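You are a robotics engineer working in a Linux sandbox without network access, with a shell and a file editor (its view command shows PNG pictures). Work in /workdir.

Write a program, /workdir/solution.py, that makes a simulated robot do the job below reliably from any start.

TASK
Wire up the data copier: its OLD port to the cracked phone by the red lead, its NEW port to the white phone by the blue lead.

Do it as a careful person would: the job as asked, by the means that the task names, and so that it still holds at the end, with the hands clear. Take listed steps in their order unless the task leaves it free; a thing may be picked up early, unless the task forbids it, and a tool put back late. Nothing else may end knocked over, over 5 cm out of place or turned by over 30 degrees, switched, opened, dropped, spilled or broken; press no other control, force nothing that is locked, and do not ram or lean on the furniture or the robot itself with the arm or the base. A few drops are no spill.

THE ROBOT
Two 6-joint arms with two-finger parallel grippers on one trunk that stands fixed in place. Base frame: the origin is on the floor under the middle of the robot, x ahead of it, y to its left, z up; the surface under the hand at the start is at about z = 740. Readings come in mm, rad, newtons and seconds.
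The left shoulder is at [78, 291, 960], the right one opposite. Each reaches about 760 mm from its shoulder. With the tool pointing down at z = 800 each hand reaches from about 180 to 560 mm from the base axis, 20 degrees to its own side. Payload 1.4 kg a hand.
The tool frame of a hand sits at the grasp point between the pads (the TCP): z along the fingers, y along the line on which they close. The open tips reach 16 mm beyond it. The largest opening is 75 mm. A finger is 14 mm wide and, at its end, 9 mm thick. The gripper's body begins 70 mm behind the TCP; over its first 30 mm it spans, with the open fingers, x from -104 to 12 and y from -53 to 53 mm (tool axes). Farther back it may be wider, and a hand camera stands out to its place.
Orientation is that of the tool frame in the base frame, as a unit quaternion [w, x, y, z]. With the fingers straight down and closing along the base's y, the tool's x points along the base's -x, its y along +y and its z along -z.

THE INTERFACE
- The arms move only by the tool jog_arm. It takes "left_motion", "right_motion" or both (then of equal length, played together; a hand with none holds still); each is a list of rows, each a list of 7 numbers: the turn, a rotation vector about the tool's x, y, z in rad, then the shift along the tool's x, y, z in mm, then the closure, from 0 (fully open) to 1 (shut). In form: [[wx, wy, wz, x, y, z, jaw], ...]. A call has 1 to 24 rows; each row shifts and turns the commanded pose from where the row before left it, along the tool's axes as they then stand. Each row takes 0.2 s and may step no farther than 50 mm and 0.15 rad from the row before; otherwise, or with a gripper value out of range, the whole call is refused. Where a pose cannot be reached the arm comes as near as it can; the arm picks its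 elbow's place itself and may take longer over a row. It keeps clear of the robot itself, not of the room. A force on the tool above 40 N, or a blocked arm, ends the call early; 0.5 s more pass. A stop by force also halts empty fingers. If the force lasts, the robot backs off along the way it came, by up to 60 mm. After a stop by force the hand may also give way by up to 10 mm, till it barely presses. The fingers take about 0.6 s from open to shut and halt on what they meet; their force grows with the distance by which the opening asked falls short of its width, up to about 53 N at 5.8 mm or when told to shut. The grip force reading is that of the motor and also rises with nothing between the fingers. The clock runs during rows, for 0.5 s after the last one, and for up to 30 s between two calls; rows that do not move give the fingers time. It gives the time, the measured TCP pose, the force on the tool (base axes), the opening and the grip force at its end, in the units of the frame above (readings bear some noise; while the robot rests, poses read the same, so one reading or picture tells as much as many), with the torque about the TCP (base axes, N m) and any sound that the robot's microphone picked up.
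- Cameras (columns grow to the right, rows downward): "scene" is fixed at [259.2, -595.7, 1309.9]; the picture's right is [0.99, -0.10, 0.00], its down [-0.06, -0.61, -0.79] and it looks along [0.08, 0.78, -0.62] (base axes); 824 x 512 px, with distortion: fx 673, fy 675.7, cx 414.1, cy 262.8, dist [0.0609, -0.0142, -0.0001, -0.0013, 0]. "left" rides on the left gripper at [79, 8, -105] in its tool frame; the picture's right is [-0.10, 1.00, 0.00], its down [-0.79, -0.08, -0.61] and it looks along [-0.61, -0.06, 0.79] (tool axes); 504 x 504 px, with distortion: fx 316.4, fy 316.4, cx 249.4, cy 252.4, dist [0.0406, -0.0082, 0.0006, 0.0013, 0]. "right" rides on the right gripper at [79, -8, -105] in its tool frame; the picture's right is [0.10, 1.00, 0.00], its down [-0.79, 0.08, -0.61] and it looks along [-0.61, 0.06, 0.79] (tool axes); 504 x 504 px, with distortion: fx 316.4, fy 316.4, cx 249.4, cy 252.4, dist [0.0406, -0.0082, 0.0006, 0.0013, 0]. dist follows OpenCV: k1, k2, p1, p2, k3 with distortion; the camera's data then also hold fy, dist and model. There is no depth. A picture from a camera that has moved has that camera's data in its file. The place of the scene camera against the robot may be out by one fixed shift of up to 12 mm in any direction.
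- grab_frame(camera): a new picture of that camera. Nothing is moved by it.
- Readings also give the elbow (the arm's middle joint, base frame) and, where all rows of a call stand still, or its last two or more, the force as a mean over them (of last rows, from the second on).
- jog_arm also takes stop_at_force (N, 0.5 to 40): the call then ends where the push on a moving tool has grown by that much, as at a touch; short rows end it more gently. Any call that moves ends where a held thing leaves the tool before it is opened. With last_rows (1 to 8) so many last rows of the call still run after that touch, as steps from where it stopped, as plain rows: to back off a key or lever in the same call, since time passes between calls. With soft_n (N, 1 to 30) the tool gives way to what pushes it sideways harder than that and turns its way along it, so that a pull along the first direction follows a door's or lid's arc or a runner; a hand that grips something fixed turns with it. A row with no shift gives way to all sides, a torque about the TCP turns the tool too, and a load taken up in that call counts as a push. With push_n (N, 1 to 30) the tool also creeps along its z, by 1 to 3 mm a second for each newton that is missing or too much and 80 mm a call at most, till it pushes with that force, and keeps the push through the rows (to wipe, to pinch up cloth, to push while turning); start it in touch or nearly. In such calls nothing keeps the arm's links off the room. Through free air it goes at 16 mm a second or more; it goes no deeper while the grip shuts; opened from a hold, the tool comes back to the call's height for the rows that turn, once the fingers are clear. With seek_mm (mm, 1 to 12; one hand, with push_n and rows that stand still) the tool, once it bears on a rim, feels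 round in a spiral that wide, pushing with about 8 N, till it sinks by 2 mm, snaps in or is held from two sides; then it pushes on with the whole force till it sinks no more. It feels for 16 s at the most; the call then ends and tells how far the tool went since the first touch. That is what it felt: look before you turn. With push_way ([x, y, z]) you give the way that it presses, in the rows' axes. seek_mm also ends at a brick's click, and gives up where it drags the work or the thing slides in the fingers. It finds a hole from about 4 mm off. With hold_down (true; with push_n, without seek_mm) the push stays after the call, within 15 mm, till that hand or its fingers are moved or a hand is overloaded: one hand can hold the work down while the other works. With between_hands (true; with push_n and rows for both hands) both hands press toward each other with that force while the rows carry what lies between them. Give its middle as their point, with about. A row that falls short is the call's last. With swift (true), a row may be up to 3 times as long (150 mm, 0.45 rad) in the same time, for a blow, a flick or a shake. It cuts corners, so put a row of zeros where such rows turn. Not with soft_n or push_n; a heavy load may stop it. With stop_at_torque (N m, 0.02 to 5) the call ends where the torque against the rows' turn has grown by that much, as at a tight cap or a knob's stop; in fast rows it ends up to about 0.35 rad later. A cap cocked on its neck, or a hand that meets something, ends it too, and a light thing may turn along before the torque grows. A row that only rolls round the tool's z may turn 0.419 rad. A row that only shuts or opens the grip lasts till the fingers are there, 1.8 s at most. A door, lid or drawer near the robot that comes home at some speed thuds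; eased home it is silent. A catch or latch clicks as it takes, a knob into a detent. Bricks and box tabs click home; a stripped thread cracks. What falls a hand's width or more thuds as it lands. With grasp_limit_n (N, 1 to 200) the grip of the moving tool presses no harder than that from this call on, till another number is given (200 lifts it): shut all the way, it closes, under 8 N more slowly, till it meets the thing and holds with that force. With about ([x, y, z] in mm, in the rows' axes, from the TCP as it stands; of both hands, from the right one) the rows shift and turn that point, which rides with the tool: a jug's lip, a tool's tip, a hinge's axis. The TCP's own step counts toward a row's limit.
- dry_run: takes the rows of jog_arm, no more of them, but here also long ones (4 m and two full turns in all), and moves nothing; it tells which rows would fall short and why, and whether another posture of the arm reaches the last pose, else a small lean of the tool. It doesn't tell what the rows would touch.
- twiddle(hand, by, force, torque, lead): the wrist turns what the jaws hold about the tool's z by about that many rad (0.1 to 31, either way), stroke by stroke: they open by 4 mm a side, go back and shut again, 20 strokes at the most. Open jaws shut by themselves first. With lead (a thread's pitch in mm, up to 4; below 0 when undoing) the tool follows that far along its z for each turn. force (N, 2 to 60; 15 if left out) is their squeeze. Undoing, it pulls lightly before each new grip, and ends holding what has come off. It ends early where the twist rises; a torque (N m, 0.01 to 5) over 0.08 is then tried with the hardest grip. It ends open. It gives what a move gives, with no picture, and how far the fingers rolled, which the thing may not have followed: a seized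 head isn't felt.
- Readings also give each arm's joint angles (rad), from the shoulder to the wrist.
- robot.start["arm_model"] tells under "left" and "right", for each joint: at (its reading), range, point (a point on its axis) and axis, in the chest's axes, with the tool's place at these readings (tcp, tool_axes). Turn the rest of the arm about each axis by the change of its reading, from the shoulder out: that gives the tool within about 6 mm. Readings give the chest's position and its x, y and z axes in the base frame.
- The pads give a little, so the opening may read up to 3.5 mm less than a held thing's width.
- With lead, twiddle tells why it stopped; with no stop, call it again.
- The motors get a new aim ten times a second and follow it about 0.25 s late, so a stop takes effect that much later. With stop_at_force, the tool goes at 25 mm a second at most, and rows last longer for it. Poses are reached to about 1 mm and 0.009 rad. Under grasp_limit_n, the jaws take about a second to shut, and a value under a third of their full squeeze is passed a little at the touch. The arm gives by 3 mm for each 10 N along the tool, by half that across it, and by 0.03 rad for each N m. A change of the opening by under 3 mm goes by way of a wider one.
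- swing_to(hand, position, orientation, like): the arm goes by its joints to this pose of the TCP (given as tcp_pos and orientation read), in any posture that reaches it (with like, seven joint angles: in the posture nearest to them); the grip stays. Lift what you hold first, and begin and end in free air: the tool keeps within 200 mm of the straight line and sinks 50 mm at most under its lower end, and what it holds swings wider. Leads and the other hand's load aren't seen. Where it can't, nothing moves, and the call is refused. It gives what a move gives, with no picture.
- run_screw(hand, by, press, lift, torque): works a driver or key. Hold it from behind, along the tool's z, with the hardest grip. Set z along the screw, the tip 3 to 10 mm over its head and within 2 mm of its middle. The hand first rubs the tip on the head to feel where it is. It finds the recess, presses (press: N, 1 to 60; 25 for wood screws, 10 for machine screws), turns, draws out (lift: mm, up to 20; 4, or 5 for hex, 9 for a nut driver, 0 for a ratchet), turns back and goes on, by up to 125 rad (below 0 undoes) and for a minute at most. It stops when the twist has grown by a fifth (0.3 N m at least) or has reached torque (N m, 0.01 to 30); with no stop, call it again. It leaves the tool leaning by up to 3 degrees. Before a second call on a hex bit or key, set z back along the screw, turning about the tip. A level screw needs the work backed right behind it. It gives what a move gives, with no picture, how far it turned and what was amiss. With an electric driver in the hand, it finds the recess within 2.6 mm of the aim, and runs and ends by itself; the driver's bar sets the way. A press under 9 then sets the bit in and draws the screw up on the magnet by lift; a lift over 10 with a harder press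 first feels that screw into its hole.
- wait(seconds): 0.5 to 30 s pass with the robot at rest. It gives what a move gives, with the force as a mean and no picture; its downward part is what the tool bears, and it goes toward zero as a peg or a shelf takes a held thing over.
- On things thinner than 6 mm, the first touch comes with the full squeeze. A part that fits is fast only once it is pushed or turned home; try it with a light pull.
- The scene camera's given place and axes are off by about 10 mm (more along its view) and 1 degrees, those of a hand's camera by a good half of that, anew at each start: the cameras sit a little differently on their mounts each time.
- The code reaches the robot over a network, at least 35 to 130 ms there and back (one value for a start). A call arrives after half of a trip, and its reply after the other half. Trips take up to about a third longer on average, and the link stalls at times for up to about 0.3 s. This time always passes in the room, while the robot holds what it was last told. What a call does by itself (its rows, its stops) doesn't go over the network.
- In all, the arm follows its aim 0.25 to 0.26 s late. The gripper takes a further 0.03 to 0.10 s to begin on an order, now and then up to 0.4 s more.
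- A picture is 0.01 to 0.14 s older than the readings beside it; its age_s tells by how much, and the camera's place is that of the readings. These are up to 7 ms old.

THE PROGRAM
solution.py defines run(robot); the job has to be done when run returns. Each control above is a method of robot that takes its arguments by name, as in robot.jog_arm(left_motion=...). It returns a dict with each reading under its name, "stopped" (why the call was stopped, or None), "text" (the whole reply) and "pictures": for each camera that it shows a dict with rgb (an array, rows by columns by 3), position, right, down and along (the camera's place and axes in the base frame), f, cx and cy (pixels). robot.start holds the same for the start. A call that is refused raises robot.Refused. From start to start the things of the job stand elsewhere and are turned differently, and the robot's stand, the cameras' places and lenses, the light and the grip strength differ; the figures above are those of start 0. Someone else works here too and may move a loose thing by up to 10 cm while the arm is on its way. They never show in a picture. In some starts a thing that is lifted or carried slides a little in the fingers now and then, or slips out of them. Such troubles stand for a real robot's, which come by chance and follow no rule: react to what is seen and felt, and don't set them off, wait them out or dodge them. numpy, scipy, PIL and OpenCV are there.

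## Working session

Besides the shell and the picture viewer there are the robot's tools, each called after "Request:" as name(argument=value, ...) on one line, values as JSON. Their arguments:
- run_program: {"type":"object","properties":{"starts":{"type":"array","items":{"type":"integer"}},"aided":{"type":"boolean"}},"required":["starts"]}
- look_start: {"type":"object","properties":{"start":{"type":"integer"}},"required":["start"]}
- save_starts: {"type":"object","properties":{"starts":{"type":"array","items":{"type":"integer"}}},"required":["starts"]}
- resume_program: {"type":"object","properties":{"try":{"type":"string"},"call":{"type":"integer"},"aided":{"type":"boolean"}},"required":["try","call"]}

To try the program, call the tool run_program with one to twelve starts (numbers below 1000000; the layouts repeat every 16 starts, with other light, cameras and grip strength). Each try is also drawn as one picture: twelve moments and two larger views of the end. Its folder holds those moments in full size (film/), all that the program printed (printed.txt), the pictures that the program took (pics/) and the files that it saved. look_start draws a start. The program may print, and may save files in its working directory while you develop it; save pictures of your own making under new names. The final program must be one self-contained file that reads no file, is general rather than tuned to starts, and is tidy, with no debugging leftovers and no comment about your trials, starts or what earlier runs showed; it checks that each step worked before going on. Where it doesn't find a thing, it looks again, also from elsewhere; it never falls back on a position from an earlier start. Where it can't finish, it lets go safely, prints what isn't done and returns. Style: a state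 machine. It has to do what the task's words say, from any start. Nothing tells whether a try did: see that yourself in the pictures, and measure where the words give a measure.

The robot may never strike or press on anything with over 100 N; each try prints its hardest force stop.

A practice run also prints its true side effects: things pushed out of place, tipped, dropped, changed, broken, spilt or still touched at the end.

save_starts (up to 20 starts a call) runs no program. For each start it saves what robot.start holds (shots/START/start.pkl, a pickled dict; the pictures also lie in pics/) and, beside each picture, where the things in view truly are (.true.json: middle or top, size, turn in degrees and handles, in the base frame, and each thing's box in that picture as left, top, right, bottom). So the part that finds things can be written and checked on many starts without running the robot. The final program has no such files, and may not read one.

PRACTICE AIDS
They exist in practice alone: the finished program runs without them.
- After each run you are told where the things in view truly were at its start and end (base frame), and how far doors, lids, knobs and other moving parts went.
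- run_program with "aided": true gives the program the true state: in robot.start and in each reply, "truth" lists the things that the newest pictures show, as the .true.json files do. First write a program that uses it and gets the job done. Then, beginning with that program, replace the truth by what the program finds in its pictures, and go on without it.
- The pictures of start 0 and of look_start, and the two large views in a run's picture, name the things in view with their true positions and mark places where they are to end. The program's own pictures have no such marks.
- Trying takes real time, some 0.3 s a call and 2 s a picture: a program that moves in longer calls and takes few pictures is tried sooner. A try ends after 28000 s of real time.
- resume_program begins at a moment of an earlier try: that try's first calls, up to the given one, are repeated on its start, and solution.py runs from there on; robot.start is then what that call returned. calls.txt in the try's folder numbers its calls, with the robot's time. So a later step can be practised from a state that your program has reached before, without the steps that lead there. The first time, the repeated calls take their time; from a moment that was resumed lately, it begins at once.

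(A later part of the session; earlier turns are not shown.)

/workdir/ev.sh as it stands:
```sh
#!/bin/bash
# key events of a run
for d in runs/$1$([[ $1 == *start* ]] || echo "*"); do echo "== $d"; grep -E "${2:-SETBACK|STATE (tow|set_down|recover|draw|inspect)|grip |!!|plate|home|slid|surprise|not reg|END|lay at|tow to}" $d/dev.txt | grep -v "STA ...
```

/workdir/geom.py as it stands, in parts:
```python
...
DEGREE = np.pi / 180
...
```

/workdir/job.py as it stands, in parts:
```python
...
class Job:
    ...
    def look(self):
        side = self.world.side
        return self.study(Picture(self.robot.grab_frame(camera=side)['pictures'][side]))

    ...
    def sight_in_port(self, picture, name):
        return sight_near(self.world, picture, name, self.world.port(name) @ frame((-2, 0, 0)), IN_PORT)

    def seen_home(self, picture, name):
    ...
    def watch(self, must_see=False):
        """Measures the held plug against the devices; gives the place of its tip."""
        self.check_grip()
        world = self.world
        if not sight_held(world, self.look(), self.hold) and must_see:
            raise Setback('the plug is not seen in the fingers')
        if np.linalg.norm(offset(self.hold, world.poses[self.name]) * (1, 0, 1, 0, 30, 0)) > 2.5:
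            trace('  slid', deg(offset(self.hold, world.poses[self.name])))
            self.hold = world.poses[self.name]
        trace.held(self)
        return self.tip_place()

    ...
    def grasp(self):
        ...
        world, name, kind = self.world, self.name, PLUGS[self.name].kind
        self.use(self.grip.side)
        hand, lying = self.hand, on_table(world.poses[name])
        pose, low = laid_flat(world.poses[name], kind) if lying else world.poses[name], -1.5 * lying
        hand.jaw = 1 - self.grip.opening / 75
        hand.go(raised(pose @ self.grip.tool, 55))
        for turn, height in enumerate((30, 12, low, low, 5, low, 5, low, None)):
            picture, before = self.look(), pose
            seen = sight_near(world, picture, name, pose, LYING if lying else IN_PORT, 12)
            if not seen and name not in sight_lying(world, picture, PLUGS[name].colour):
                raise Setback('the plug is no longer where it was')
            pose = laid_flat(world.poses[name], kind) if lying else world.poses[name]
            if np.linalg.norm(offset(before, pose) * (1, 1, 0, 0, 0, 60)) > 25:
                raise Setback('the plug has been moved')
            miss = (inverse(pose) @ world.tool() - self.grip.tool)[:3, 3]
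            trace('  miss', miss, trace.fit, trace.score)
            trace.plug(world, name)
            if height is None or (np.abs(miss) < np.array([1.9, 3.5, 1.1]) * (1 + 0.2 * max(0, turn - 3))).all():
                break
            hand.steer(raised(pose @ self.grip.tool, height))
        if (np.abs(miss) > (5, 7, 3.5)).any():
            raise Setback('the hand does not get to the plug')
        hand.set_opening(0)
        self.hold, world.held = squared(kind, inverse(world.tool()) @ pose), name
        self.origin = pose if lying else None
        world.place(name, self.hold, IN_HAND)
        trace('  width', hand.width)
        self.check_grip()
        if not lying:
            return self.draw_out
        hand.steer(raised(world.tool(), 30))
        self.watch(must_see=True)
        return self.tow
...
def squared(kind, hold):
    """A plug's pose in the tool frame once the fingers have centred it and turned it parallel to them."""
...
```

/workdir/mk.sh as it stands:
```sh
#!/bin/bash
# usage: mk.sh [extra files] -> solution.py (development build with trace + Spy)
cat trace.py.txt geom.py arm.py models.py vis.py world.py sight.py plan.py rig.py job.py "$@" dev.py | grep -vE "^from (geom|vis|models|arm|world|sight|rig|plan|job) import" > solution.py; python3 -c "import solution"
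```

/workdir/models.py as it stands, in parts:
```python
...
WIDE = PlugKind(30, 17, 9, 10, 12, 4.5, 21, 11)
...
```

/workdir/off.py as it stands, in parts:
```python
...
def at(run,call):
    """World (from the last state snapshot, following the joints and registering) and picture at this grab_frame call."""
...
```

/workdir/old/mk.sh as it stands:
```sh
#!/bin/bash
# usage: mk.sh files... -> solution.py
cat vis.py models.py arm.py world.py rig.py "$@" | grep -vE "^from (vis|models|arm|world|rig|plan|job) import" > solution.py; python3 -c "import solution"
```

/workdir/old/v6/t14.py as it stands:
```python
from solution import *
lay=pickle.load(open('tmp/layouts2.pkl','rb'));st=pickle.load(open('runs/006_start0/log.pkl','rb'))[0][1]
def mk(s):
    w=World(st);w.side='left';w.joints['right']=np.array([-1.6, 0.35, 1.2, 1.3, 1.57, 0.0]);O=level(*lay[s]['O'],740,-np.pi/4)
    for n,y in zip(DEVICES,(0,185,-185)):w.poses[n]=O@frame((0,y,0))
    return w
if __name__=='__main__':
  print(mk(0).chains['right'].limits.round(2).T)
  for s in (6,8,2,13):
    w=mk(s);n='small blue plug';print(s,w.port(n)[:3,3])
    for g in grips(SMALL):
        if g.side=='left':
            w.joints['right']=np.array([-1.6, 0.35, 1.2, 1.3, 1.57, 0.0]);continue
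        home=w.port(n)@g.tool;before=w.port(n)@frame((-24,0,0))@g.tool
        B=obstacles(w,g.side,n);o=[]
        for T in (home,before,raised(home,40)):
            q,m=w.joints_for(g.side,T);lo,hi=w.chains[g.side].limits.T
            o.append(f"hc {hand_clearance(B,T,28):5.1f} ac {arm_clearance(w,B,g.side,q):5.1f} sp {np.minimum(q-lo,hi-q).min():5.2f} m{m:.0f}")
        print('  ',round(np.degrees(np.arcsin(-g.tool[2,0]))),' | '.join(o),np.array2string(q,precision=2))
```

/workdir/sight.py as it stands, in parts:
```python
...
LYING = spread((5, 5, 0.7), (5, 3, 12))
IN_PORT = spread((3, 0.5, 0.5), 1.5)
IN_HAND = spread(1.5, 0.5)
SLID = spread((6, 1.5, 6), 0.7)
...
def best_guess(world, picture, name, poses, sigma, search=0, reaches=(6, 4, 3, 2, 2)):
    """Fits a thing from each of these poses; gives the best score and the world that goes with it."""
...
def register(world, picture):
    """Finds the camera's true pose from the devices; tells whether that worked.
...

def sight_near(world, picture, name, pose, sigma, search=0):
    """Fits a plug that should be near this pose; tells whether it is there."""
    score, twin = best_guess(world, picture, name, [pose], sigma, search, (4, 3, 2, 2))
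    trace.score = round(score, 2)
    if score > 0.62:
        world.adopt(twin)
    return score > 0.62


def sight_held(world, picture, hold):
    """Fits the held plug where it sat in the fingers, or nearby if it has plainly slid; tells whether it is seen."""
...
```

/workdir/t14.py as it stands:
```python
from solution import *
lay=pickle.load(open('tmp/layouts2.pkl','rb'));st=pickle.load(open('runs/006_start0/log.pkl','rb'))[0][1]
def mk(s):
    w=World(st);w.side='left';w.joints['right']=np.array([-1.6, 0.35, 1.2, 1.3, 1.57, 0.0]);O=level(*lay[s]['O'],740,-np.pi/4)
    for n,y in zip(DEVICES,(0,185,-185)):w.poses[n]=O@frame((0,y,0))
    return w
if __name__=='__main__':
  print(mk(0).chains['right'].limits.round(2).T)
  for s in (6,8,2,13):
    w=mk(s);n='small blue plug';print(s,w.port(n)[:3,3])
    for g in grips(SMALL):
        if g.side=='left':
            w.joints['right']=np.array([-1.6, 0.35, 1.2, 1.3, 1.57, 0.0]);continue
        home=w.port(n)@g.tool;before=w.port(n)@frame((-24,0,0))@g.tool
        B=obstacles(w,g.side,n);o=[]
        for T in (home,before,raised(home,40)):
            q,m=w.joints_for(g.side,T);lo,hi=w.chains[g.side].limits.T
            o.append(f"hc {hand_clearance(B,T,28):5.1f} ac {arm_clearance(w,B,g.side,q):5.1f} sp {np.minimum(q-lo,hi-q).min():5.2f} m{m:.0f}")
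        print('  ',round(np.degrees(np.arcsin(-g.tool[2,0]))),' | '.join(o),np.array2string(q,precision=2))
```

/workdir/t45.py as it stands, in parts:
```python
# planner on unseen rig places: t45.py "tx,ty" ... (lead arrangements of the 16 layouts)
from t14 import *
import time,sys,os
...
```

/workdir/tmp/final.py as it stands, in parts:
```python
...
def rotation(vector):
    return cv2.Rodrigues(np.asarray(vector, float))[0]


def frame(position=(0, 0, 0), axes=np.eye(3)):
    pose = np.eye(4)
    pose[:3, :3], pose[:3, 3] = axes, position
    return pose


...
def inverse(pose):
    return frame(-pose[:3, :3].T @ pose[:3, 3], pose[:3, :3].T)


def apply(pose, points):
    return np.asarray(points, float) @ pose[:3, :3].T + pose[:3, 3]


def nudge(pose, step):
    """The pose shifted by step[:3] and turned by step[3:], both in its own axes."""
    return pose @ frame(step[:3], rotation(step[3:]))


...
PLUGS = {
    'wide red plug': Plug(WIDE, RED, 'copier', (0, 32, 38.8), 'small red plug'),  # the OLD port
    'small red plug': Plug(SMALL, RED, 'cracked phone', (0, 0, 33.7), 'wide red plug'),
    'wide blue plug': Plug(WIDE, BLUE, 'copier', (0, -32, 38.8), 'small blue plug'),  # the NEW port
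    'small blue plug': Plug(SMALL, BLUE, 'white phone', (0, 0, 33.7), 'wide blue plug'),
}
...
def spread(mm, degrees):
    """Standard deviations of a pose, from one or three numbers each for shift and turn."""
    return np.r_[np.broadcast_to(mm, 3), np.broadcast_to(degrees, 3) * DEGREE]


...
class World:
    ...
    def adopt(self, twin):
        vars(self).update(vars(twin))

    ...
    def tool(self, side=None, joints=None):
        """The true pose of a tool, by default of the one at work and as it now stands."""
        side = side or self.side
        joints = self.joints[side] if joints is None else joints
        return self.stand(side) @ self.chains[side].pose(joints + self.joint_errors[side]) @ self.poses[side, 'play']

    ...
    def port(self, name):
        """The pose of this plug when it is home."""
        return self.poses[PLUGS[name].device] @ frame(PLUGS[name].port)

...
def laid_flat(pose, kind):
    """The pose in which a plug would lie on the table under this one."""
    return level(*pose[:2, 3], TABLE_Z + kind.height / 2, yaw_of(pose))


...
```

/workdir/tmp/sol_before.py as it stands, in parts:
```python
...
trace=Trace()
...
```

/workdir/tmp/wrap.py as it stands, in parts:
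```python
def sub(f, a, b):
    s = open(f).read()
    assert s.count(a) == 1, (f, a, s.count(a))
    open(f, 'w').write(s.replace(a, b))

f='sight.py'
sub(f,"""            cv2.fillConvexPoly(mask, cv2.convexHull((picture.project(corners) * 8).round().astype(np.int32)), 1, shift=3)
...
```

```bash
cd /workdir && cat > t47.py <<'EOF'
from off import *
for c in (159,169,179,189,199,209,211,213,215):
    j,w,p=at('030_start2016',c);register(w,p);n='wide blue plug';k=WIDE
    pose=laid_flat(w.poses[n],k);out=[]
    for pitch,sig in ((0,LYING),(0,spread((5,5,3),(5,8,12))),(12,LYING),(12,spread((5,5,2),(5,6,12)))):
        tip=frame((k.shell_length,0,0));g=pose@tip@frame((0,0,0),rotation((0,pitch*DEGREE,0)))@inverse(tip)
        s,t=best_guess(w,p,n,[g],sig,12,(4,3,2,2));P=t.poses[n]
        out.append(f"{s:.2f} {apply(P,(-14,0,0)).round()} {Rot.from_matrix(P[:3,:3]).as_euler('ZYX',degrees=True).round()}")
    print(c,' | '.join(out))
EOF
export OMP_NUM_THREADS=1 OPENBLAS_NUM_THREADS=1; python3 t47.py | grep -v surpr
```

```text
159 0.00 [490.  23. 745.] [-2.  1.  1.] | 0.00 [490.  23. 745.] [-2.  1.  1.] | 0.00 [490.  23. 745.] [-2.  1.  1.] | 0.00 [490.  23. 745.] [-2.  1.  1.]
169 0.59 [452.   9. 745.] [-5.  2. -1.] | 0.90 [453.   9. 747.] [-3. 13.  0.] | 0.88 [449.   9. 750.] [-3. 13.  0.] | 0.88 [451.   9. 748.] [-3. 13.  0.]
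179 0.59 [453.   9. 745.] [-4.  0. -1.] | 0.64 [452.   9. 746.] [-4.  5. -1.] | 0.91 [448.   9. 750.] [-3. 13. -0.] | 0.90 [451.   9. 748.] [-3. 14. -0.]
189 0.51 [451.   9. 745.] [-5.  1. -1.] | 0.91 [452.   8. 747.] [-3. 13. -0.] | 0.91 [448.   8. 750.] [-3. 13. -0.] | 0.90 [450.   8. 748.] [-3. 13. -0.]
199 0.50 [453.   9. 745.] [-5.  1. -0.] | 0.93 [452.   9. 747.] [-3. 13. -0.] | 0.94 [447.   8. 750.] [-3. 13. -0.] | 0.94 [451.   8. 748.] [-3. 13. -0.]
209 0.67 [451.   9. 745.] [-4.  1. -1.] | 0.90 [452.   8. 747.] [-3. 12. -0.] | 0.91 [449.   8. 750.] [-3. 13.  0.] | 0.91 [450.   8. 748.] [-3. 13.  0.]
211 0.63 [451.   8. 745.] [-3.  3.  0.] | 0.76 [452.   8. 747.] [-3. 12. -0.] | 0.90 [448.   9. 750.] [-3. 13. -0.] | 0.90 [450.   8. 748.] [-3. 13. -1.]
213 0.64 [451.   8. 745.] [-2.  3. -0.] | 0.87 [451.   8. 747.] [-2. 10. -0.] | 0.88 [448.   8. 749.] [-2. 10.  0.] | 0.86 [450.   8. 748.] [-2. 11. -0.]
215 0.90 [450.   7. 745.] [-1.  4. -0.] | 0.90 [451.   7. 745.] [-1.  4. -0.] | 0.60 [447.   7. 748.] [-1.  5.  2.] | 0.91 [450.   7. 746.] [-1.  4. -0.]
```

```bash
cd /workdir && cat > tmp/e.py <<'EOF'
exec(open('tmp/wrap.py').read().split("f='sight.py'")[0])
s=open('sight.py').read()
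s=s[:s.index('def sight_near(')]+'''def sight_near(world, picture, name, first, second=None):
    """Fits a plug from a guess (pose, sigma, search), or from a second if plainly better; tells whether it is seen."""
    def fit(pose, sigma, search):
        return best_guess(world, picture, name, [pose], sigma, search, (4, 3, 2, 2))
    score, twin = fit(*first)
    if second and score < 0.7:
        other = fit(*second)
        if other[0] > max(0.7, score + 0.2):
            score, twin = other
    trace.score = round(score, 2)
    if score > 0.62:
        world.adopt(twin)
    return score > 0.62


def sight_flat(world, picture, name, pose):
    """Fits a plug that should lie near this pose, though a cord may prop up its tail; tells whether it is seen."""
    tip = frame((PLUGS[name].kind.shell_length, 0, 0))
    propped = nudge(pose @ tip, (0, 0, 0, 0, 12 * DEGREE, 0)) @ inverse(tip)
    return sight_near(world, picture, name, (pose, LYING, 12), (propped, PROPPED, 12))
'''
s=s.replace("IN_PORT = ","PROPPED = spread((5, 5, 2), (5, 6, 12))\nIN_PORT = ")
open('sight.py','w').write(s)
sub('job.py',"""        return sight_near(self.world, picture, name, self.world.port(name) @ frame((-2, 0, 0)), IN_PORT)
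""","""        return sight_near(self.world, picture, name, (self.world.port(name) @ frame((-2, 0, 0)), IN_PORT, 0))
""")
sub('job.py',"""        if not sight_held(world, self.look(), self.hold) and must_see:
""","""        if not sight_near(world, self.look(), self.name, (self.hold, IN_HAND, 0), (self.hold, SLID, 15)) and must_see:
""")
sub('job.py',"""            seen = sight_near(world, picture, name, pose, LYING if lying else IN_PORT, 12)
""","""            if lying:
                seen = sight_flat(world, picture, name, pose)
            else:
                seen = sight_near(world, picture, name, (pose, IN_PORT, 12))
""")
sub('job.py',"""        self.hold, world.held = squared(kind, inverse(world.tool()) @ pose), name
""","""        propped = world.poses[name][2, 0] < -np.sin(8 * DEGREE)
        self.hold, world.held = squared(kind, inverse(world.tool()) @ (world.poses[name] if propped else pose)), name
""")
EOF
python3 tmp/e.py && python3 final.py tmp/final.py && export OMP_NUM_THREADS=1 OPENBLAS_NUM_THREADS=1 && (python3 rep.py tmp/final.py 028_start167 & python3 rep.py tmp/final.py 028_start1122; wait)
```

```text
False 120 1685 lines
tmp/final.py 028_start167 log ended 176 of 175 cpu 99 worst [(484.49, 175, 11, 17), (1.52, 77, 13, 13), (1.28, 75, 11, 1), (0.0, 173, 9, 9), (0.0, 171, 10, 10)] 
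tmp/final.py 028_start1122 log ended 227 of 226 cpu 166 worst [(465.9, 226, 11, 18), (0.0, 224, 9, 9), (0.0, 222, 10, 10), (0.0, 220, 10, 10), (0.0, 218, 7, 7)] 
```

```bash
cd /workdir && ./mk.sh && cp solution.py tmp/dev_solution.py && sed -e 's/from t14 import \*/exec(open("t14.py").read().replace("from solution","from tmp.dev_solution").split("if __name__")[0])/' t45.py > t45b.py && export OMP_NUM_THREADS=1 OPENBLAS_NUM_THREADS=1 && (S='range(16)' nohup python3 t45b.py 429,150 379,150 429,100 379,200 429,300 479,150 479,100 479,250 479,200 379,300 > tmp/survey.txt 2>&1 &) ; sleep 45; cat tmp/survey.txt
```

```text
429,150 [ 409. -197.] direct: [['l34', 'r34', 'l40', 'r40'], ['l34', 'r34', 'l40', 'r40'], ['l34', 'r34', 'l40', 'r40'], ['r8', 'r4']]
   0 180 w:l34 | s:l34 | w:l34 tow [-41. 210.][-110.  -80.] | s:r4 | w:l34 19
   1 266 w:l34 | s:l46/15* | s:r0/-15* | w:l46/15 13
```

Request:
run_program(starts=[31007,42018,53030,64040,75053,86063])

```text
start 31007: the program ran to its end; ended at 463 s after 229 calls; force stops 0; side effects: none; picture: runs/031_start31007/film.png
truly, at the start (base frame, mm): red data lead middle [352.0, 43.0, 742.0]; wide red plug middle [359.0, -73.0, 744.0], turned -125.0 degrees; small red plug middle [464.0, 40.0, 744.0], turned -143.0 degrees; blue data lead middle [202.0, -135.0, 742.0]; wide blue plug middle [317.0, -118.0, 744.0], turned -133.0 degrees; small blue plug middle [227.0, -244.0, 744.0], turned -115.0 degrees; mailer left inner wall middle [129.0, -303.0, 741.0], turned to 0.0 degrees (shut 90.0, open 0.0); mailer left wall top middle [104.0, -328.0, 741.0], turned to 0.0 degrees (shut 90.0, open 0.0); mailer left outer wall middle [78.0, -353.0, 741.0], turned to -0.0 degrees (shut 90.0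, open 0.0); mailer left back ear middle [133.0, -423.0, 741.0], turned to 0.0 degrees (shut 90.0, open 0.0); mailer left lid wing middle [189.0, -492.0, 741.0], turned to 0.0 degrees (shut 90.0, open 0.0)
truly, at the end (base frame, mm): red data lead middle [417.0, 21.0, 763.0]; wide red plug middle [422.0, -94.0, 779.0], turned -135.0 degrees; small red plug middle [531.0, 14.0, 774.0], turned -135.0 degrees; blue data lead middle [261.0, -135.0, 763.0]; wide blue plug middle [377.0, -139.0, 779.0], turned -135.0 degrees; small blue plug middle [269.0, -248.0, 774.0], turned -135.0 degrees; mailer left inner wall middle [129.0, -303.0, 741.0], turned to 0.0 degrees (shut 90.0, open 0.0); mailer left wall top middle [104.0, -328.0, 741.0], turned to 0.0 degrees (shut 90.0, open 0.0); mailer left back ear middle [133.0, -423.0, 741.0], turned to 0.0 degrees (shut 90.0, open 0.0); mailer left outer wall middle [78.0, -353.0, 741.0], turned to -0.0 degrees (shut 90.0, open 0.0); mailer left lid wing middle [189.0, -492.0, 741.0], turned to 0.0 degrees (shut 90.0, open 0.0)
truly, parts that move: mailer left inner wall turns from 90 (shut) to 0 (open) degrees: 0 at the start, 0 to 0 on the way, 0 at the end; mailer left wall top turns from 90 (shut) to 0 (open) degrees: 0 at the start, 0 to 0 on the way, 0 at the end; mailer left outer wall turns from 90 (shut) to 0 (open) degrees: -0 at the start, -0 to -0 on the way, -0 at the end; mailer left back ear turns from 90 (shut) to 0 (open) degrees: 0 at the start, 0 to 0 on the way, 0 at the end; mailer left lid wing turns from 90 (shut) to 0 (open) degrees: 0 at the start, 0 to 0 on the way, 0 at the end; mailer lid turns from 90 (shut) to 0 (open) degrees: -0 at the start, -0 to -0 on the way, -0 at the end; mailer tuck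 flap turns from 90 (shut) to 0 (open) degrees: -0 at the start, -0 to -0 on the way, -0 at the end; mailer back wall turns from 90 (shut) to 0 (open) degrees: -0 at the start, -0 to -0 on the way, -0 at the end
All four plugs are home.

start 42018: the program ran to its end; ended at 441 s after 234 calls; force stops 1, the hardest at 40 N; side effects: none; picture: runs/031_start42018/film.png
truly, at the start (base frame, mm): red data lead middle [417.0, 81.0, 742.0]; wide red plug middle [427.0, -35.0, 744.0], turned -123.0 degrees; small red plug middle [529.0, 82.0, 744.0], turned -141.0 degrees; blue data lead middle [194.0, 8.0, 740.0]; wide blue plug middle [309.0, 16.0, 745.0], turned -137.0 degrees; small blue plug middle [211.0, -103.0, 744.0], turned -119.0 degrees; mailer left inner wall middle [129.0, -303.0, 741.0], turned to 0.0 degrees (shut 90.0, open 0.0)
truly, at the end (base frame, mm): red data lead middle [417.0, 21.0, 764.0]; wide red plug middle [422.0, -94.0, 779.0], turned -135.0 degrees; small red plug middle [531.0, 14.0, 774.0], turned -135.0 degrees; blue data lead middle [262.0, -135.0, 761.0]; wide blue plug middle [377.0, -139.0, 778.0], turned -135.0 degrees; small blue plug middle [269.0, -248.0, 774.0], turned -135.0 degrees; mailer left inner wall middle [129.0, -303.0, 741.0], turned to 0.0 degrees (shut 90.0, open 0.0); mailer left back ear middle [133.0, -423.0, 741.0], turned to 0.0 degrees (shut 90.0, open 0.0); mailer left lid wing middle [189.0, -492.0, 741.0], turned to 0.0 degrees (shut 90.0, open 0.0)
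truly, parts that move: mailer left inner wall turns from 90 (shut) to 0 (open) degrees: 0 at the start, 0 to 0 on the way, 0 at the end; mailer left back ear turns from 90 (shut) to 0 (open) degrees: 0 at the start, 0 to 0 on the way, 0 at the end; mailer left lid wing turns from 90 (shut) to 0 (open) degrees: 0 at the start, 0 to 0 on the way, 0 at the end; mailer tuck flap turns from 90 (shut) to 0 (open) degrees: -0 at the start, -0 to -0 on the way, -0 at the end; mailer lid turns from 90 (shut) to 0 (open) degrees: -0 at the start, -0 to -0 on the way, -0 at the end; mailer back wall turns from 90 (shut) to 0 (open) degrees: -0 at the start, -0 to -0 on the way, -0 at the end; mailer left wall top turns from 90 (shut) to 0 (open) degrees: 0 at the start, 0 to 0 on the way, 0 at the end; mailer left outer wall turns from 90 (shut) to 0 (open) degrees: -0 at the start, -0 to -0 on the way, -0 at the end
All four plugs are home.

start 53030: the program ran to its end; ended at 571 s after 305 calls; force stops 0; side effects: none; picture: runs/031_start53030/film.png
truly, at the start (base frame, mm): red data lead middle [395.0, -7.0, 742.0]; wide red plug middle [407.0, -122.0, 744.0], turned -122.0 degrees; small red plug middle [507.0, -3.0, 744.0], turned -140.0 degrees; blue data lead middle [180.0, -188.0, 742.0]; wide blue plug middle [296.0, -177.0, 744.0], turned -136.0 degrees; small blue plug middle [200.0, -299.0, 744.0], turned -118.0 degrees
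truly, at the end (base frame, mm): red data lead middle [380.0, -87.0, 766.0]; wide red plug middle [387.0, -200.0, 780.0], turned -135.0 degrees; small red plug middle [495.0, -92.0, 774.0], turned -135.0 degrees; blue data lead middle [226.0, -240.0, 764.0]; wide blue plug middle [341.0, -245.0, 779.0], turned -135.0 degrees; small blue plug middle [233.0, -354.0, 774.0], turned -135.0 degrees
truly, parts that move: mailer left inner wall turns from 90 (shut) to 0 (open) degrees: 0 at the start, 0 to 0 on the way, 0 at the end; mailer left back ear turns from 90 (shut) to 0 (open) degrees: 0 at the start, 0 to 0 on the way, 0 at the end; mailer left lid wing turns from 90 (shut) to 0 (open) degrees: 0 at the start, 0 to 0 on the way, 0 at the end; mailer left outer wall turns from 90 (shut) to 0 (open) degrees: -0 at the start, -0 to -0 on the way, -0 at the end; mailer back wall turns from 90 (shut) to 0 (open) degrees: -0 at the start, -0 to -0 on the way, -0 at the end; mailer left wall top turns from 90 (shut) to 0 (open) degrees: 0 at the start, 0 to 0 on the way, 0 at the end; mailer lid turns from 90 (shut) to 0 (open) degrees: -0 at the start, -0 to -0 on the way, -0 at the end; mailer tuck flap turns from 90 (shut) to 0 (open) degrees: -0 at the start, -0 to -0 on the way, -0 at the end
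All four plugs are home.

start 64040: the program ran to its end; ended at 533 s after 249 calls; force stops 0; side effects: none; picture: runs/031_start64040/film.png
truly, at the start (base frame, mm): red data lead middle [464.0, 76.0, 742.0]; wide red plug middle [434.0, -36.0, 744.0], turned -143.0 degrees; small red plug middle [570.0, 39.0, 744.0], turned -161.0 degrees; blue data lead middle [135.0, -154.0, 742.0]; wide blue plug middle [238.0, -101.0, 744.0], turned -115.0 degrees; small blue plug middle [194.0, -250.0, 744.0], turned -97.0 degrees
truly, at the end (base frame, mm): red data lead middle [382.0, -14.0, 763.0]; wide red plug middle [387.0, -130.0, 779.0], turned -135.0 degrees; small red plug middle [495.0, -22.0, 774.0], turned -135.0 degrees; blue data lead middle [226.0, -170.0, 762.0]; wide blue plug middle [341.0, -175.0, 779.0], turned -135.0 degrees; small blue plug middle [234.0, -283.0, 774.0], turned -135.0 degrees
truly, parts that move: mailer left inner wall turns from 90 (shut) to 0 (open) degrees: 0 at the start, 0 to 0 on the way, 0 at the end; mailer left lid wing turns from 90 (shut) to 0 (open) degrees: 0 at the start, 0 to 0 on the way, 0 at the end; mailer lid turns from 90 (shut) to 0 (open) degrees: -0 at the start, -0 to -0 on the way, -0 at the end; mailer left wall top turns from 90 (shut) to 0 (open) degrees: 0 at the start, 0 to 0 on the way, 0 at the end; mailer left back ear turns from 90 (shut) to 0 (open) degrees: 0 at the start, 0 to 0 on the way, 0 at the end; mailer tuck flap turns from 90 (shut) to 0 (open) degrees: -0 at the start, -0 to -0 on the way, -0 at the end; mailer left outer wall turns from 90 (shut) to 0 (open) degrees: -0 at the start, -0 to -0 on the way, -0 at the end; mailer back wall turns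 from 90 (shut) to 0 (open) degrees: -0 at the start, -0 to -0 on the way, -0 at the end
small red plug: the plug is not seen in the fingers
All four plugs are home.

start 75053: the program ran to its end; ended at 343 s after 191 calls; force stops 0; side effects: none; picture: runs/031_start75053/film.png
truly, at the start (base frame, mm): red data lead middle [471.0, 98.0, 742.0]; wide red plug middle [462.0, -18.0, 744.0], turned -133.0 degrees; small red plug middle [582.0, 80.0, 744.0], turned -151.0 degrees; blue data lead middle [247.0, -48.0, 742.0]; wide blue plug middle [362.0, -61.0, 744.0], turned -148.0 degrees; small blue plug middle [243.0, -160.0, 744.0], turned -130.0 degrees; mailer left inner wall middle [129.0, -303.0, 741.0], turned to 0.0 degrees (shut 90.0, open 0.0); mailer left wall top middle [104.0, -328.0, 741.0], turned to 0.0 degrees (shut 90.0, open 0.0); mailer left outer wall middle [78.0, -353.0, 741.0], turned to -0.0 degrees (shut 90.0, open 0.0); mailer left back ear middle [133.0, -423.0, 741.0], turned to 0.0 degrees (shut 90.0, open 0.0)
truly, at the end (base frame, mm): red data lead middle [417.0, 22.0, 765.0]; wide red plug middle [422.0, -94.0, 780.0], turned -135.0 degrees; small red plug middle [531.0, 14.0, 774.0], turned -135.0 degrees; blue data lead middle [261.0, -134.0, 763.0]; wide blue plug middle [377.0, -139.0, 779.0], turned -135.0 degrees; small blue plug middle [269.0, -248.0, 774.0], turned -135.0 degrees; mailer left inner wall middle [129.0, -303.0, 741.0], turned to 0.0 degrees (shut 90.0, open 0.0); mailer left wall top middle [104.0, -328.0, 741.0], turned to 0.0 degrees (shut 90.0, open 0.0); mailer left outer wall middle [78.0, -353.0, 741.0], turned to -0.0 degrees (shut 90.0, open 0.0); mailer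 left back ear middle [133.0, -423.0, 741.0], turned to 0.0 degrees (shut 90.0, open 0.0)
truly, parts that move: mailer left inner wall turns from 90 (shut) to 0 (open) degrees: 0 at the start, 0 to 0 on the way, 0 at the end; mailer left wall top turns from 90 (shut) to 0 (open) degrees: 0 at the start, 0 to 0 on the way, 0 at the end; mailer left outer wall turns from 90 (shut) to 0 (open) degrees: -0 at the start, -0 to -0 on the way, -0 at the end; mailer left back ear turns from 90 (shut) to 0 (open) degrees: 0 at the start, 0 to 0 on the way, 0 at the end; mailer left lid wing turns from 90 (shut) to 0 (open) degrees: 0 at the start, 0 to 0 on the way, 0 at the end; mailer back wall turns from 90 (shut) to 0 (open) degrees: -0 at the start, -0 to -0 on the way, -0 at the end; mailer lid turns from 90 (shut) to 0 (open) degrees: -0 at the start, -0 to -0 on the way, -0 at the end; mailer right outer wall turns from 90 (shut) to 0 (open) degrees: -0 at the start, -0 to -0 on the way, -0 at the end
small red plug: the plug is no longer where it was
All four plugs are home.

start 86063: the program ran to its end; ended at 422 s after 225 calls; force stops 0; side effects: none; picture: runs/031_start86063/film.png
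truly, at the start (base frame, mm): red data lead middle [352.0, 43.0, 742.0]; wide red plug middle [359.0, -73.0, 744.0], turned -125.0 degrees; small red plug middle [464.0, 40.0, 744.0], turned -143.0 degrees; blue data lead middle [202.0, -135.0, 742.0]; wide blue plug middle [317.0, -118.0, 744.0], turned -133.0 degrees; small blue plug middle [227.0, -244.0, 744.0], turned -115.0 degrees; mailer left inner wall middle [129.0, -303.0, 741.0], turned to 0.0 degrees (shut 90.0, open 0.0)
truly, at the end (base frame, mm): red data lead middle [417.0, 21.0, 763.0]; wide red plug middle [422.0, -94.0, 779.0], turned -135.0 degrees; small red plug middle [531.0, 14.0, 774.0], turned -135.0 degrees; blue data lead middle [262.0, -134.0, 764.0]; wide blue plug middle [377.0, -139.0, 779.0], turned -135.0 degrees; small blue plug middle [269.0, -248.0, 774.0], turned -135.0 degrees; mailer left inner wall middle [129.0, -303.0, 741.0], turned to 0.0 degrees (shut 90.0, open 0.0); mailer left wall top middle [104.0, -328.0, 741.0], turned to 0.0 degrees (shut 90.0, open 0.0); mailer left outer wall middle [78.0, -353.0, 741.0], turned to -0.0 degrees (shut 90.0, open 0.0); mailer left back ear middle [133.0, -423.0, 741.0], turned to 0.0 degrees (shut 90.0, open 0.0); mailer left lid wing middle [189.0, -492.0, 741.0], turned to 0.0 degrees (shut 90.0, open 0.0)
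truly, parts that move: mailer left inner wall turns from 90 (shut) to 0 (open) degrees: 0 at the start, 0 to 0 on the way, 0 at the end; mailer left back ear turns from 90 (shut) to 0 (open) degrees: 0 at the start, 0 to 0 on the way, 0 at the end; mailer left lid wing turns from 90 (shut) to 0 (open) degrees: 0 at the start, 0 to 0 on the way, 0 at the end; mailer tuck flap turns from 90 (shut) to 0 (open) degrees: -0 at the start, -0 to -0 on the way, -0 at the end; mailer lid turns from 90 (shut) to 0 (open) degrees: -0 at the start, -0 to -0 on the way, -0 at the end; mailer back wall turns from 90 (shut) to 0 (open) degrees: -0 at the start, -0 to -0 on the way, -0 at the end; mailer left outer wall turns from 90 (shut) to 0 (open) degrees: -0 at the start, -0 to -0 on the way, -0 at the end; mailer left wall top turns from 90 (shut) to 0 (open) degrees: 0 at the start, 0 to 0 on the way, 0 at the end
All four plugs are home.
```

```bash
cd /workdir && ./ev.sh 031 "SETBACK|STATE (set_down|recover|draw)|grip |!! [a-z]|slid|not reg|END|lay at|tow to"; cat tmp/survey.txt
```

```text
== runs/031_start31007
c9 p4   grip wide red plug left tilt 34 turn 0 open 36 tow False [-60.   5. -67. 155.]
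c49 p22   grip small red plug left tilt 28 turn 0 open 32 tow False [-67. 156.   0.  32.]
c89 p41   grip wide blue plug left tilt 34 turn 0 open 36 tow True [ -58.  -59.  -33. -207.]
c100 p46   tow to [-106.7  172.6   75.   -49.8 -119.9    4. ]
c102 p47 STATE set_down wide blue plug
c102 p47   lay at [-185.   -32.     4.5   -0.     0.   -25. ]
c113 p51   grip small blue plug left tilt 0 turn 0 open 32 tow False [-102.  -89. -179.  -26.]
c124 p56 STATE set_down small blue plug
c124 p56   lay at [ -95.3 -105.3    4.    -0.     0.   -24.8]
c135 p60   grip small blue plug right tilt 8 turn -27 open 32 tow False [-105.  -99. -171.    6.]
c178 p80   grip wide blue plug left tilt 34 turn 27 open 36 tow False [-161.   41.   -1. -185.]
c229 p102 END t 463.2 cpu 140.97
== runs/031_start42018
c9 p4   grip wide red plug left tilt 34 turn 0 open 36 tow False [-39.  80. -50. 231.]
c49 p22   grip small red plug left tilt 28 turn 0 open 32 tow False [-47. 231.   0.  32.]
c87 p40   grip wide blue plug left tilt 34 turn 0 open 36 tow True [-159.   29. -144. -120.]
c100 p46   !! row 2 (left hand): the force on the tool passed its limit at 40 N (the readings are from after the stop);  
c108 p50   tow to [-172.1  257.3   75.  -150.1  -39.9    4. ]
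c110 p51 STATE set_down wide blue plug
c110 p51   lay at [ -60.  -152.     4.5   -0.     0.   -25. ]
c122 p55   grip wide blue plug left tilt 34 turn 0 open 36 tow True [ -63. -154. -103. -169.]
c133 p60   tow to [-133.4  217.2   75.  -110.   -79.8    4. ]
c136 p61 STATE set_down wide blue plug
c136 p61   lay at [-185.    48.     4.5   -0.     0.    -0. ]
c147 p65   grip small blue plug right tilt 4 turn -15 open 32 tow False [-112.  -65. -184.   47.]
c192 p86   grip wide blue plug right tilt 28 turn 0 open 36 tow False [-180.   63.   -1. -185.]
c234 p105 END t 441.2 cpu 147.24
== runs/031_start53030
c9 p4   grip wide red plug left tilt 34 turn 0 open 36 tow False [-42. 105. -56. 255.]
c57 p26   grip small red plug left tilt 28 turn 0 open 32 tow False [-52. 255.  -0.  32.]
c99 p46   grip wide blue plug right tilt 28 turn 0 open 36 tow True [ -81.  -17.  -64. -166.]
c113 p52   tow to [-199.5  177.3   75.   -89.9  -99.8    4. ]
c116 p53 STATE set_down wide blue plug
c116 p53   lay at [-160.    88.     4.5    0.     0.     0. ]
c127 p57   grip small blue plug right tilt -8 turn 0 open 32 tow False [-120.  -66. -158.   88.]
c138 p62 STATE set_down small blue plug
c138 p62   lay at [-130.2  -25.5    4.     0.     0.   -24.9]
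c149 p66   grip small blue plug right tilt 4 turn 0 open 32 tow False [-134.  -21. -159.   93.]
c187 p84   grip wide blue plug right tilt 34 turn 15 open 36 tow False [-135.   77.   -1. -185.]
c243 p111   grip wide red plug left tilt 34 turn 0 open 31 tow False [ -3.  32.  -1. 185.]
c265 p121 STATE draw_out wide red plug
c305 p138 END t 570.9 cpu 186.91
== runs/031_start64040
c9 p4   grip wide red plug left tilt 34 turn 0 open 36 tow False [-33. 130.   8. 275.]
c49 p22   grip small red plug left tilt 28 turn 0 open 24 tow False [  0. 254.   0.  32.]
c70 p32 SETBACK the plug is not seen in the fingers
c70 p32 STATE recover small red plug
c70 p32 STATE set_down small red plug
c70 p32   lay at [-59.8 185.1   4.    0.    0.    0. ]
c72 p33   slid [ 5.6  0.8  5.6 -0.1 -0.6 -0. ]
c79 p35   grip small red plug left tilt 34 turn 0 open 32 tow False [-52. 184.  -0.  32.]
c117 p53   grip wide blue plug left tilt -8 turn -15 open 36 tow True [-126.  -49.  -55. -181.]
c130 p59   slid [-5.  -0.1 -0.  -0.1 -0.   0.2]
c130 p59   tow to [-123.   193.2   75.   -70.  -100.     4. ]
c132 p60 STATE set_down wide blue plug
c132 p60   lay at [-185.     8.     4.5    0.     0.   -45. ]
c143 p64   grip wide blue plug left tilt 34 turn 0 open 36 tow False [-174.   19. -122.  -54.]
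c154 p69 STATE set_down wide blue plug
c154 p69   lay at [-185.    88.     4.5    0.     0.   -25. ]
c165 p73   grip small blue plug right tilt 8 turn -27 open 32 tow False [-135.  -47. -184.   96.]
c202 p90   grip wide blue plug right tilt 34 turn 15 open 36 tow False [-163.   72.   -2. -185.]
c249 p111 END t 532.5 cpu 213.41
== runs/031_start75053
c7 p3   grip wide blue plug left tilt 34 turn 0 open 36 tow False [ -66.    9.  -80. -140.]
c19 p8 STATE set_down wide blue plug
c19 p8   lay at [-160.     8.     4.5   -0.    -0.   -25. ]
c30 p12   grip wide red plug left tilt 34 turn 0 open 36 tow False [-26. 115. -11. 265.]
c66 p29   grip small red plug left tilt 40 turn 0 open 32 tow False [-13. 255.  -0.  32.]
c68 p30 not registered (71, 0, 0.61)
c68 p30 SETBACK the plug is no longer where it was
c68 p30 STATE recover small red plug
c72 p31   grip small red plug left tilt 28 turn 0 open 32 tow False [-14. 255.  -1.  32.]
c110 p49   grip small blue plug right tilt 4 turn -15 open 32 tow False [ -87. -134. -153.   19.]
c149 p67   grip wide blue plug right tilt 28 turn 15 open 36 tow False [-147.   35.   -2. -185.]
c191 p86 END t 343.3 cpu 100.82
== runs/031_start86063
c9 p4   grip wide red plug left tilt 34 turn 0 open 36 tow False [-60.   5. -67. 155.]
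c45 p20   grip small red plug left tilt 28 turn 0 open 32 tow False [-67. 156.   0.  32.]
c85 p39   grip wide blue plug left tilt 34 turn 0 open 36 tow True [ -57.  -59.  -33. -207.]
c96 p44   tow to [-107.6  172.2   75.   -50.1 -120.2    4. ]
c98 p45 STATE set_down wide blue plug
c98 p45   lay at [-185.   -32.     4.5    0.     0.   -25. ]
c109 p49   grip small blue plug right tilt 4 turn -27 open 32 tow False [-103.  -87. -180.  -22.]
c156 p71   grip wide blue plug left tilt 4 turn 0 open 36 tow False [-175.   15.   -2. -185.]
c171 p77 STATE set_down wide blue plug
c171 p77   lay at [-95.  -32.    4.5  -0.    0.   -0. ]
c180 p80   grip wide blue plug left tilt 34 turn 0 open 36 tow False [ -93.  -27.   -2. -186.]
c225 p100 END t 421.9 cpu 136.58
429,150 [ 409. -197.] direct: [['l34', 'r34', 'l40', 'r40'], ['l34', 'r34', 'l40', 'r40'], ['l34', 'r34', 'l40', 'r40'], ['r8', 'r4']]
   0 180 w:l34 | s:l34 | w:l34 tow [-41. 210.][-110.  -80.] | s:r4 | w:l34 19
   1 266 w:l34 | s:l46/15* | s:r0/-15* | w:l46/15 13
   2 222 w:l34 | s:l34 | w:l34 tow [-168.  257.][-150.  -40.] | s:r4 | w:l34 19
   3 217 w:l34 | s:l34 | w:l34 tow [-118.  150.][ -50. -140.] | s:r4 | w:l34 50
   4 200 w:l34 | s:l34 | w:l28/-27* tow [-46. 178.][ -50. -120.] | s:r8 | w:r-8* 79
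   5 208 w:l34 | s:l34 | w:l34/15 tow [-83. 217.][-110.  -80.] | s:r4 | w:l34/15 31
   6 248 w:l34 | s:l34 | s:r0/-27* | w:l34 22
   7 217 w:l34 | s:l34 | w:l34/-27* tow [-147.  238.][-130.  -60.] | s:r4 | w:l34/-27* 35
   8 242 w:l34 | s:l40 | w:l34/-27* tow [-124.  193.][ -70. -100.] | s:r8/-15* | w:l34/-27* 27
   9 265 w:l34 | s:l34 | s:r-8* | w:l34/-27* 25
   10 173 w:l34 | s:l34 | w:l34 tow [-41. 174.][ -90. -120.] | s:r8/-15* | w:l34 47
   11 172 w:l34 | s:l34 | w:l34 tow [-43. 177.][ -70. -120.] | s:r4 | w:l34 40
   12 280 w:l34 | s:l34 | s:r4/27* | w:l4* 58
   13 253 w:l34 | s:l34 | s:r8/-27* | w:l34 65
   14 224 w:l34 | s:l34 | w:l34 tow [-73. 177.][ -50. -120.] | s:r8 | w:l34 43
   15 239 w:l34 | s:l34 | w:l34 tow [-103.  173.][ -50. -120.] | s:r8 | w:l34 44
379,150 [ 374. -162.] direct: [['l34', 'r34', 'l40', 'r40'], ['l28', 'r28', 'l34', 'r34'], ['l34', 'r34', 'l40', 'r40'], ['r8', 'r4']]
   0 145 w:l34 | s:l28 | w:l34 tow [ 26. 194.][-90. -80.] | s:r8/-27* | w:l34 40
   1 230 w:l34 | s:l40 | w:r4/180 | w:r4/180 65
   2 187 w:l34 | s:l28 | w:l34/-15 tow [ 11. 232.][-110.  -40.] | s:r4 | w:l34/-15 28
   3 182 w:l34 | s:l28 | w:l34/-15 tow [-42. 178.][ -30. -120.] | s:r8/-27* | w:l34/-15 34
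   4 165 w:l28 | s:l28 | w:r-22* | w:r-15/15* 63
   5 172 w:l34 | s:l28 | w:l34/15 tow [-92. 257.][-110.  -40.] | s:r4 | w:l34/15 32
```

```bash
cd /workdir && cat seg.sh; . seg.sh; seg 031_start42018 87 108; echo; seg 031_start53030 40 58;  seg 031_start53030 226 275
```

```text
seg () 
{ 
    awk -v a=$2 -v b=$3 '{c=substr($1,2)+0} c>=a&&c<=b' runs/$1/dev.txt | sed -E 's/np.float64//g' | cut -c1-150
}
c87 p40  patch [233. 163.] [('wide blue plug', 0.54), ('small blue plug', 0.91)]
c87 p40     small blue plug [210.8 -96.8 744. ] [-29.2   0.1  -0. ] 
c87 p40   grip wide blue plug left tilt 34 turn 0 open 36 tow True [-159.   29. -144. -120.]
c87 p40 STATE grasp wide blue plug
c88 p40 travel left (1, (15.5)) err [ 1.7 -1.5  1.1 -0.   0.4 -0.2]
c89 p41   miss [ 0.5 -3.4 53.1] (6, 0, 0.94) 0.91
c89 p41     wide blue plug [308.7  22.6 744.4] [-47.3  -0.3  -0.3] 
c91 p42   miss [ 2.1  1.  33.6] (6, 0, 0.93) 0.91
c91 p42     wide blue plug [308.5  22.4 744.5] [-47.5   0.   -0.8] 
c93 p43   miss [-3.2  1.1  8.5] (6, 0, 0.82) 0.9
c93 p43     wide blue plug [308.7  22.2 744.4] [-47.6  -0.4  -0.5] 
c95 p44   miss [-2.9  1.   0.4] (6, 0, 0.84) 0.91
c95 p44     wide blue plug [308.5  22.5 744.4] [-47.8  -0.3  -0.7] 
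c97 p45   miss [-2.8  1.1  0.3] (6, 0, 0.85) 0.91
c97 p45     wide blue plug [308.3  22.7 744.4] [-47.6  -0.3  -0.7] 
c99 p46   miss [6.5 0.9 5.1] (6, 0, 0.87) 0.91
c99 p46     wide blue plug [308.3  22.3 744.5] [-47.4   0.   -0.6] 
c100 p46   !! row 2 (left hand): the force on the tool passed its limit at 40 N (the readings are from after the stop);  
c101 p47   miss [5.5 0.8 0.6] (6, 0, 0.84) 0.91
c101 p47     wide blue plug [308.7  22.1 744.5] [-47.4  -0.1   0.1] 
c103 p48   miss [ 0.6 -1.5  5.7] (6, 0, 0.87) 0.9
c103 p48     wide blue plug [308.8  21.6 744.3] [-47.5  -0.7  -0.1] 
c105 p49   miss [-0.5 -1.4  1. ] (6, 0, 0.85) 0.9
c105 p49     wide blue plug [308.7  22.  744.3] [-47.6  -0.3  -0.5] 
c106 p49   width 15.3
c108 p50    tip [-152.5   59.9  -12.6    0.1    0.8   -2.4] H [-16.8  28.7] 34.6 0.87 0.81 F [ 3. -1. -3.] 
c108 p50 STATE tow wide blue plug
c108 p50   tow to [-172.1  257.3   75.  -150.1  -39.9    4. ]

c40 p18    tip [ 3.8 -4.   3.6 -0.3 -0.4 -0.3] H [-16.3  29. ] 34.9 0.94 0.73 F [-8.  1.  0.] 
c40 p18   face [ 2.  -3.8  4.3]
c42 p19    tip [ 1.8 -3.   2.1 -0.6 -0.3 -0.6] H [-15.   27.3] 34.8 0.93 0.8 F [-5. -0.  2.] 
c44 p20    tip [ 2.  -1.7 -0.1 -0.9 -0.2 -0.8] H [-15.1  27.3] 34.9 0.94 0.8 F [-1.  0.  1.] 
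c45 p20   rock 7 1 [ 2.   9.  -5.9]
c46 p21    tip [ 6.2  0.2 -0.3 -1.2 -0.7 -1. ] H [-15.1  27.4] 34.9 0.94 0.76 F [ 0. -2.  0.] 
c46 p21 STATE seat wide red plug
c47 p21   !!  snap
c47 p21   rock 12 1 [7.2 0.  0. ]
c48 p22    tip [10.7  0.1 -0.2 -0.4 -0.5  0.1] H [-15.   27.3] 34.8 0.94 0.87 F [ 3. -2.  1.] 
c49 p22   rock 14 2 [11.7  0.   0. ]
c50 p23    tip [10.8 -0.1 -0.4 -0.5  0.8 -0.2] H [-15.   27.4] 34.8 0.94 0.87 F [ 2. -1.  2.] 
c50 p23 STATE release wide red plug
c52 p24    tip [10.8 -0.1 -0.3 -0.5  0.4 -0.2] H [-15.   27.4] 34.8 0.94 0.87 F [-8.  2.  2.] 
c55 p25   home wide red plug 0.93 [ 0.1 -0.1  0.  -0.2 -0.1 -0.3]
c55 p25 STATE choose wide red plug
c55 p25 STATE locate small red plug
c56 p25 travel left (1, (9.5)) err [ 0.4  1.  -1.6 -0.3  0.6 -0.1]
c57 p26  patch [239. 154.] [('small red plug', 0.87)]
c57 p26     small red plug [502.4  -9.2 743.9] [-21.   -0.8   1. ] 
c57 p26   grip small red plug left tilt 28 turn 0 open 32 tow False [-52. 255.  -0.  32.]
c57 p26 STATE grasp small red plug
c58 p26 travel left (1, (32.6)) err [ 2.4  0.2 -0.2  0.   0.8 -0. ]
c226 p103    tip [10.3  0.2  0.2 -0.1  0.4  0. ] H [-12.7  29.7] 34.6 0.92 0.9 F [-0.  3. -1.] 
c229 p104   home wide blue plug 0.93 [ 0.3  0.   0.  -0.1  0.  -0.1]
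c229 p104 STATE choose wide blue plug
c229 p104 STATE inspect wide blue plug
c230 p104 travel right (1, (9.2)) err [-1.1  1.3 -2.9 -0.6 -0.5  0.4]
c231 p105   home wide red plug 0.94 [-2.4  0.   0.   0.4 -1.  -0.6]
c232 p105 travel right (1, (7.3)) err [ 1.5 -1.2 -1.  -0.2  0.4 -0.3]
c233 p106   home wide red plug 0.95 [-1.9  0.3 -0.2 -0.2 -1.7 -2.8]
c234 p106 travel right (1, (7.1)) err [ 1.4  0.4 -0.7  0.2 -0.2  0.1]
c235 p107   surprise 4 (33, 0, 0.61) 0.61
c235 p107   surprise 3 (26, 0, 0.05) 0.61
c235 p107   surprise 10 (81, 0, 0.61) 0.61
c235 p107   home wide red plug 0.96 [-1.4 -0.1 -0.1  0.  -0.2  1. ]
c236 p107 travel right (1, (7.8)) err [ 0.1  0.8 -1.7 -0.4  0.  -0.2]
c237 p108   home small red plug 0.91 [-0.7 -0.   0.1  0.2 -0.6 -0.3]
c238 p108 travel right (1, (9.2)) err [-0.6  0.3 -1.2  0.  -0.2  0.2]
c239 p109   home wide blue plug 0.94 [-0.  -0.1 -0.  -0.1  0.3  0. ]
c240 p109 travel right (1, (3.5)) err [ 0.7 -0.2 -2.   0.1 -0.1  0. ]
c241 p110   home small blue plug 0.95 [-0.3 -0.1  0.   0.4 -0.2  0.2]
c241 p110 STATE choose wide blue plug
c241 p110 STATE locate wide red plug
c242 p110 travel right (1, (20.1)) err [ 1.9 -0.3 -1.3 -0.4  0.4  0.1]
c243 p111   grip wide red plug left tilt 34 turn 0 open 31 tow False [ -3.  32.  -1. 185.]
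c244 p111 travel right (1, (61.8)) err [ 0.2 -0.7 -1.6  0.2  0.4 -0.2]
c245 p111 travel left (1, (2.0)) err [ 0.8 -1.5 -4.   0.2  0.  -0.1]
c246 p112 STATE grasp wide red plug
c247 p112 travel left (1, (30.0)) err [ 0.6 -2.3 -4.6  0.3 -0.1  0. ]
c248 p113   miss [-2.8 -3.6 58.4] (6, 0, 0.91) 0.9
c248 p113     wide red plug [ 382.3 -197.3  778.6] [-46.5  -0.2  -0.1] 
c250 p114   miss [-2.  -2.2 33.2] (6, 0, 0.92) 0.91
c250 p114     wide red plug [ 382.5 -197.2  778.5] [-47.   -0.5  -0. ] 
c252 p115   miss [ 0.1  0.1 12.4] (6, 0, 0.93) 0.93
c252 p115     wide red plug [ 382.9 -197.3  778.2] [-47.5  -1.   -0.4] 
c254 p116   miss [1.1 0.7 4. ] (6, 0, 0.92) 0.94
c254 p116     wide red plug [ 382.9 -197.6  778. ] [-47.4  -1.8  -0.5] 
c256 p117   miss [-2.3  0.8 -5.2] (6, 0, 0.92) 0.83
c256 p117     wide red plug [ 382.9 -197.5  777.6] [-47.6  -2.7  -0.2] 
c258 p118   miss [-2.4  1.3 -2.1] (6, 0, 0.93) 0.88
c258 p118     wide red plug [ 383.2 -198.2  777.4] [-46.9  -3.5  -0.2] 
c260 p119   miss [2.2 1.9 3.8] (6, 0, 0.94) 0.94
c260 p119     wide red plug [ 383.1 -198.3  777.2] [-46.7  -4.4  -0.2] 
c262 p120   miss [-0.6 -0.5  4. ] (6, 0, 0.94) 0.94
c262 p120     wide red plug [ 383.  -198.5  777. ] [-46.3  -4.9  -0.1] 
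c264 p121   miss [-0.5  0.   0.5] (6, 0, 0.91) 0.94
c264 p121     wide red plug [ 383.4 -198.9  776.9] [-46.3  -5.3  -0.2] 
c265 p121   width 15.5
c265 p121 STATE draw_out wide red plug
c267 p122    tip [10.  -0.1  0.5 -0.3 -2.9  1. ] H [-17.   29.6] 33.0 0.93 0.83 F [ 7. -1. -6.] 
c269 p123    tip [ 9.4 -0.   0.5 -0.5 -2.7  0.9] H [-17.   29.6] 33.0 0.93 0.83 F [ 0.  1. -6.] 
c270 p123   !!  pop
c271 p124    tip [-4.5 -6.6  6.3 -0.1  0.2 -0.3] H [-17.6  29.9] 33.2 0.91 0.86 F [ 6. -2. -2.] 
c272 p124 STATE tow wide red plug
c272 p124 STATE carry wide red plug
c273 p124 travel left (1, (2.0)) err [-1.4 -1.1 -1.3  0.   0.5 -0.1]
c274 p125    tip [-9.9 -0.6 18.5  0.1  0.6  0.1] H [-17.6  30. ] 33.3 0.93 0.86 F [ 6. -2. -1.] 
```

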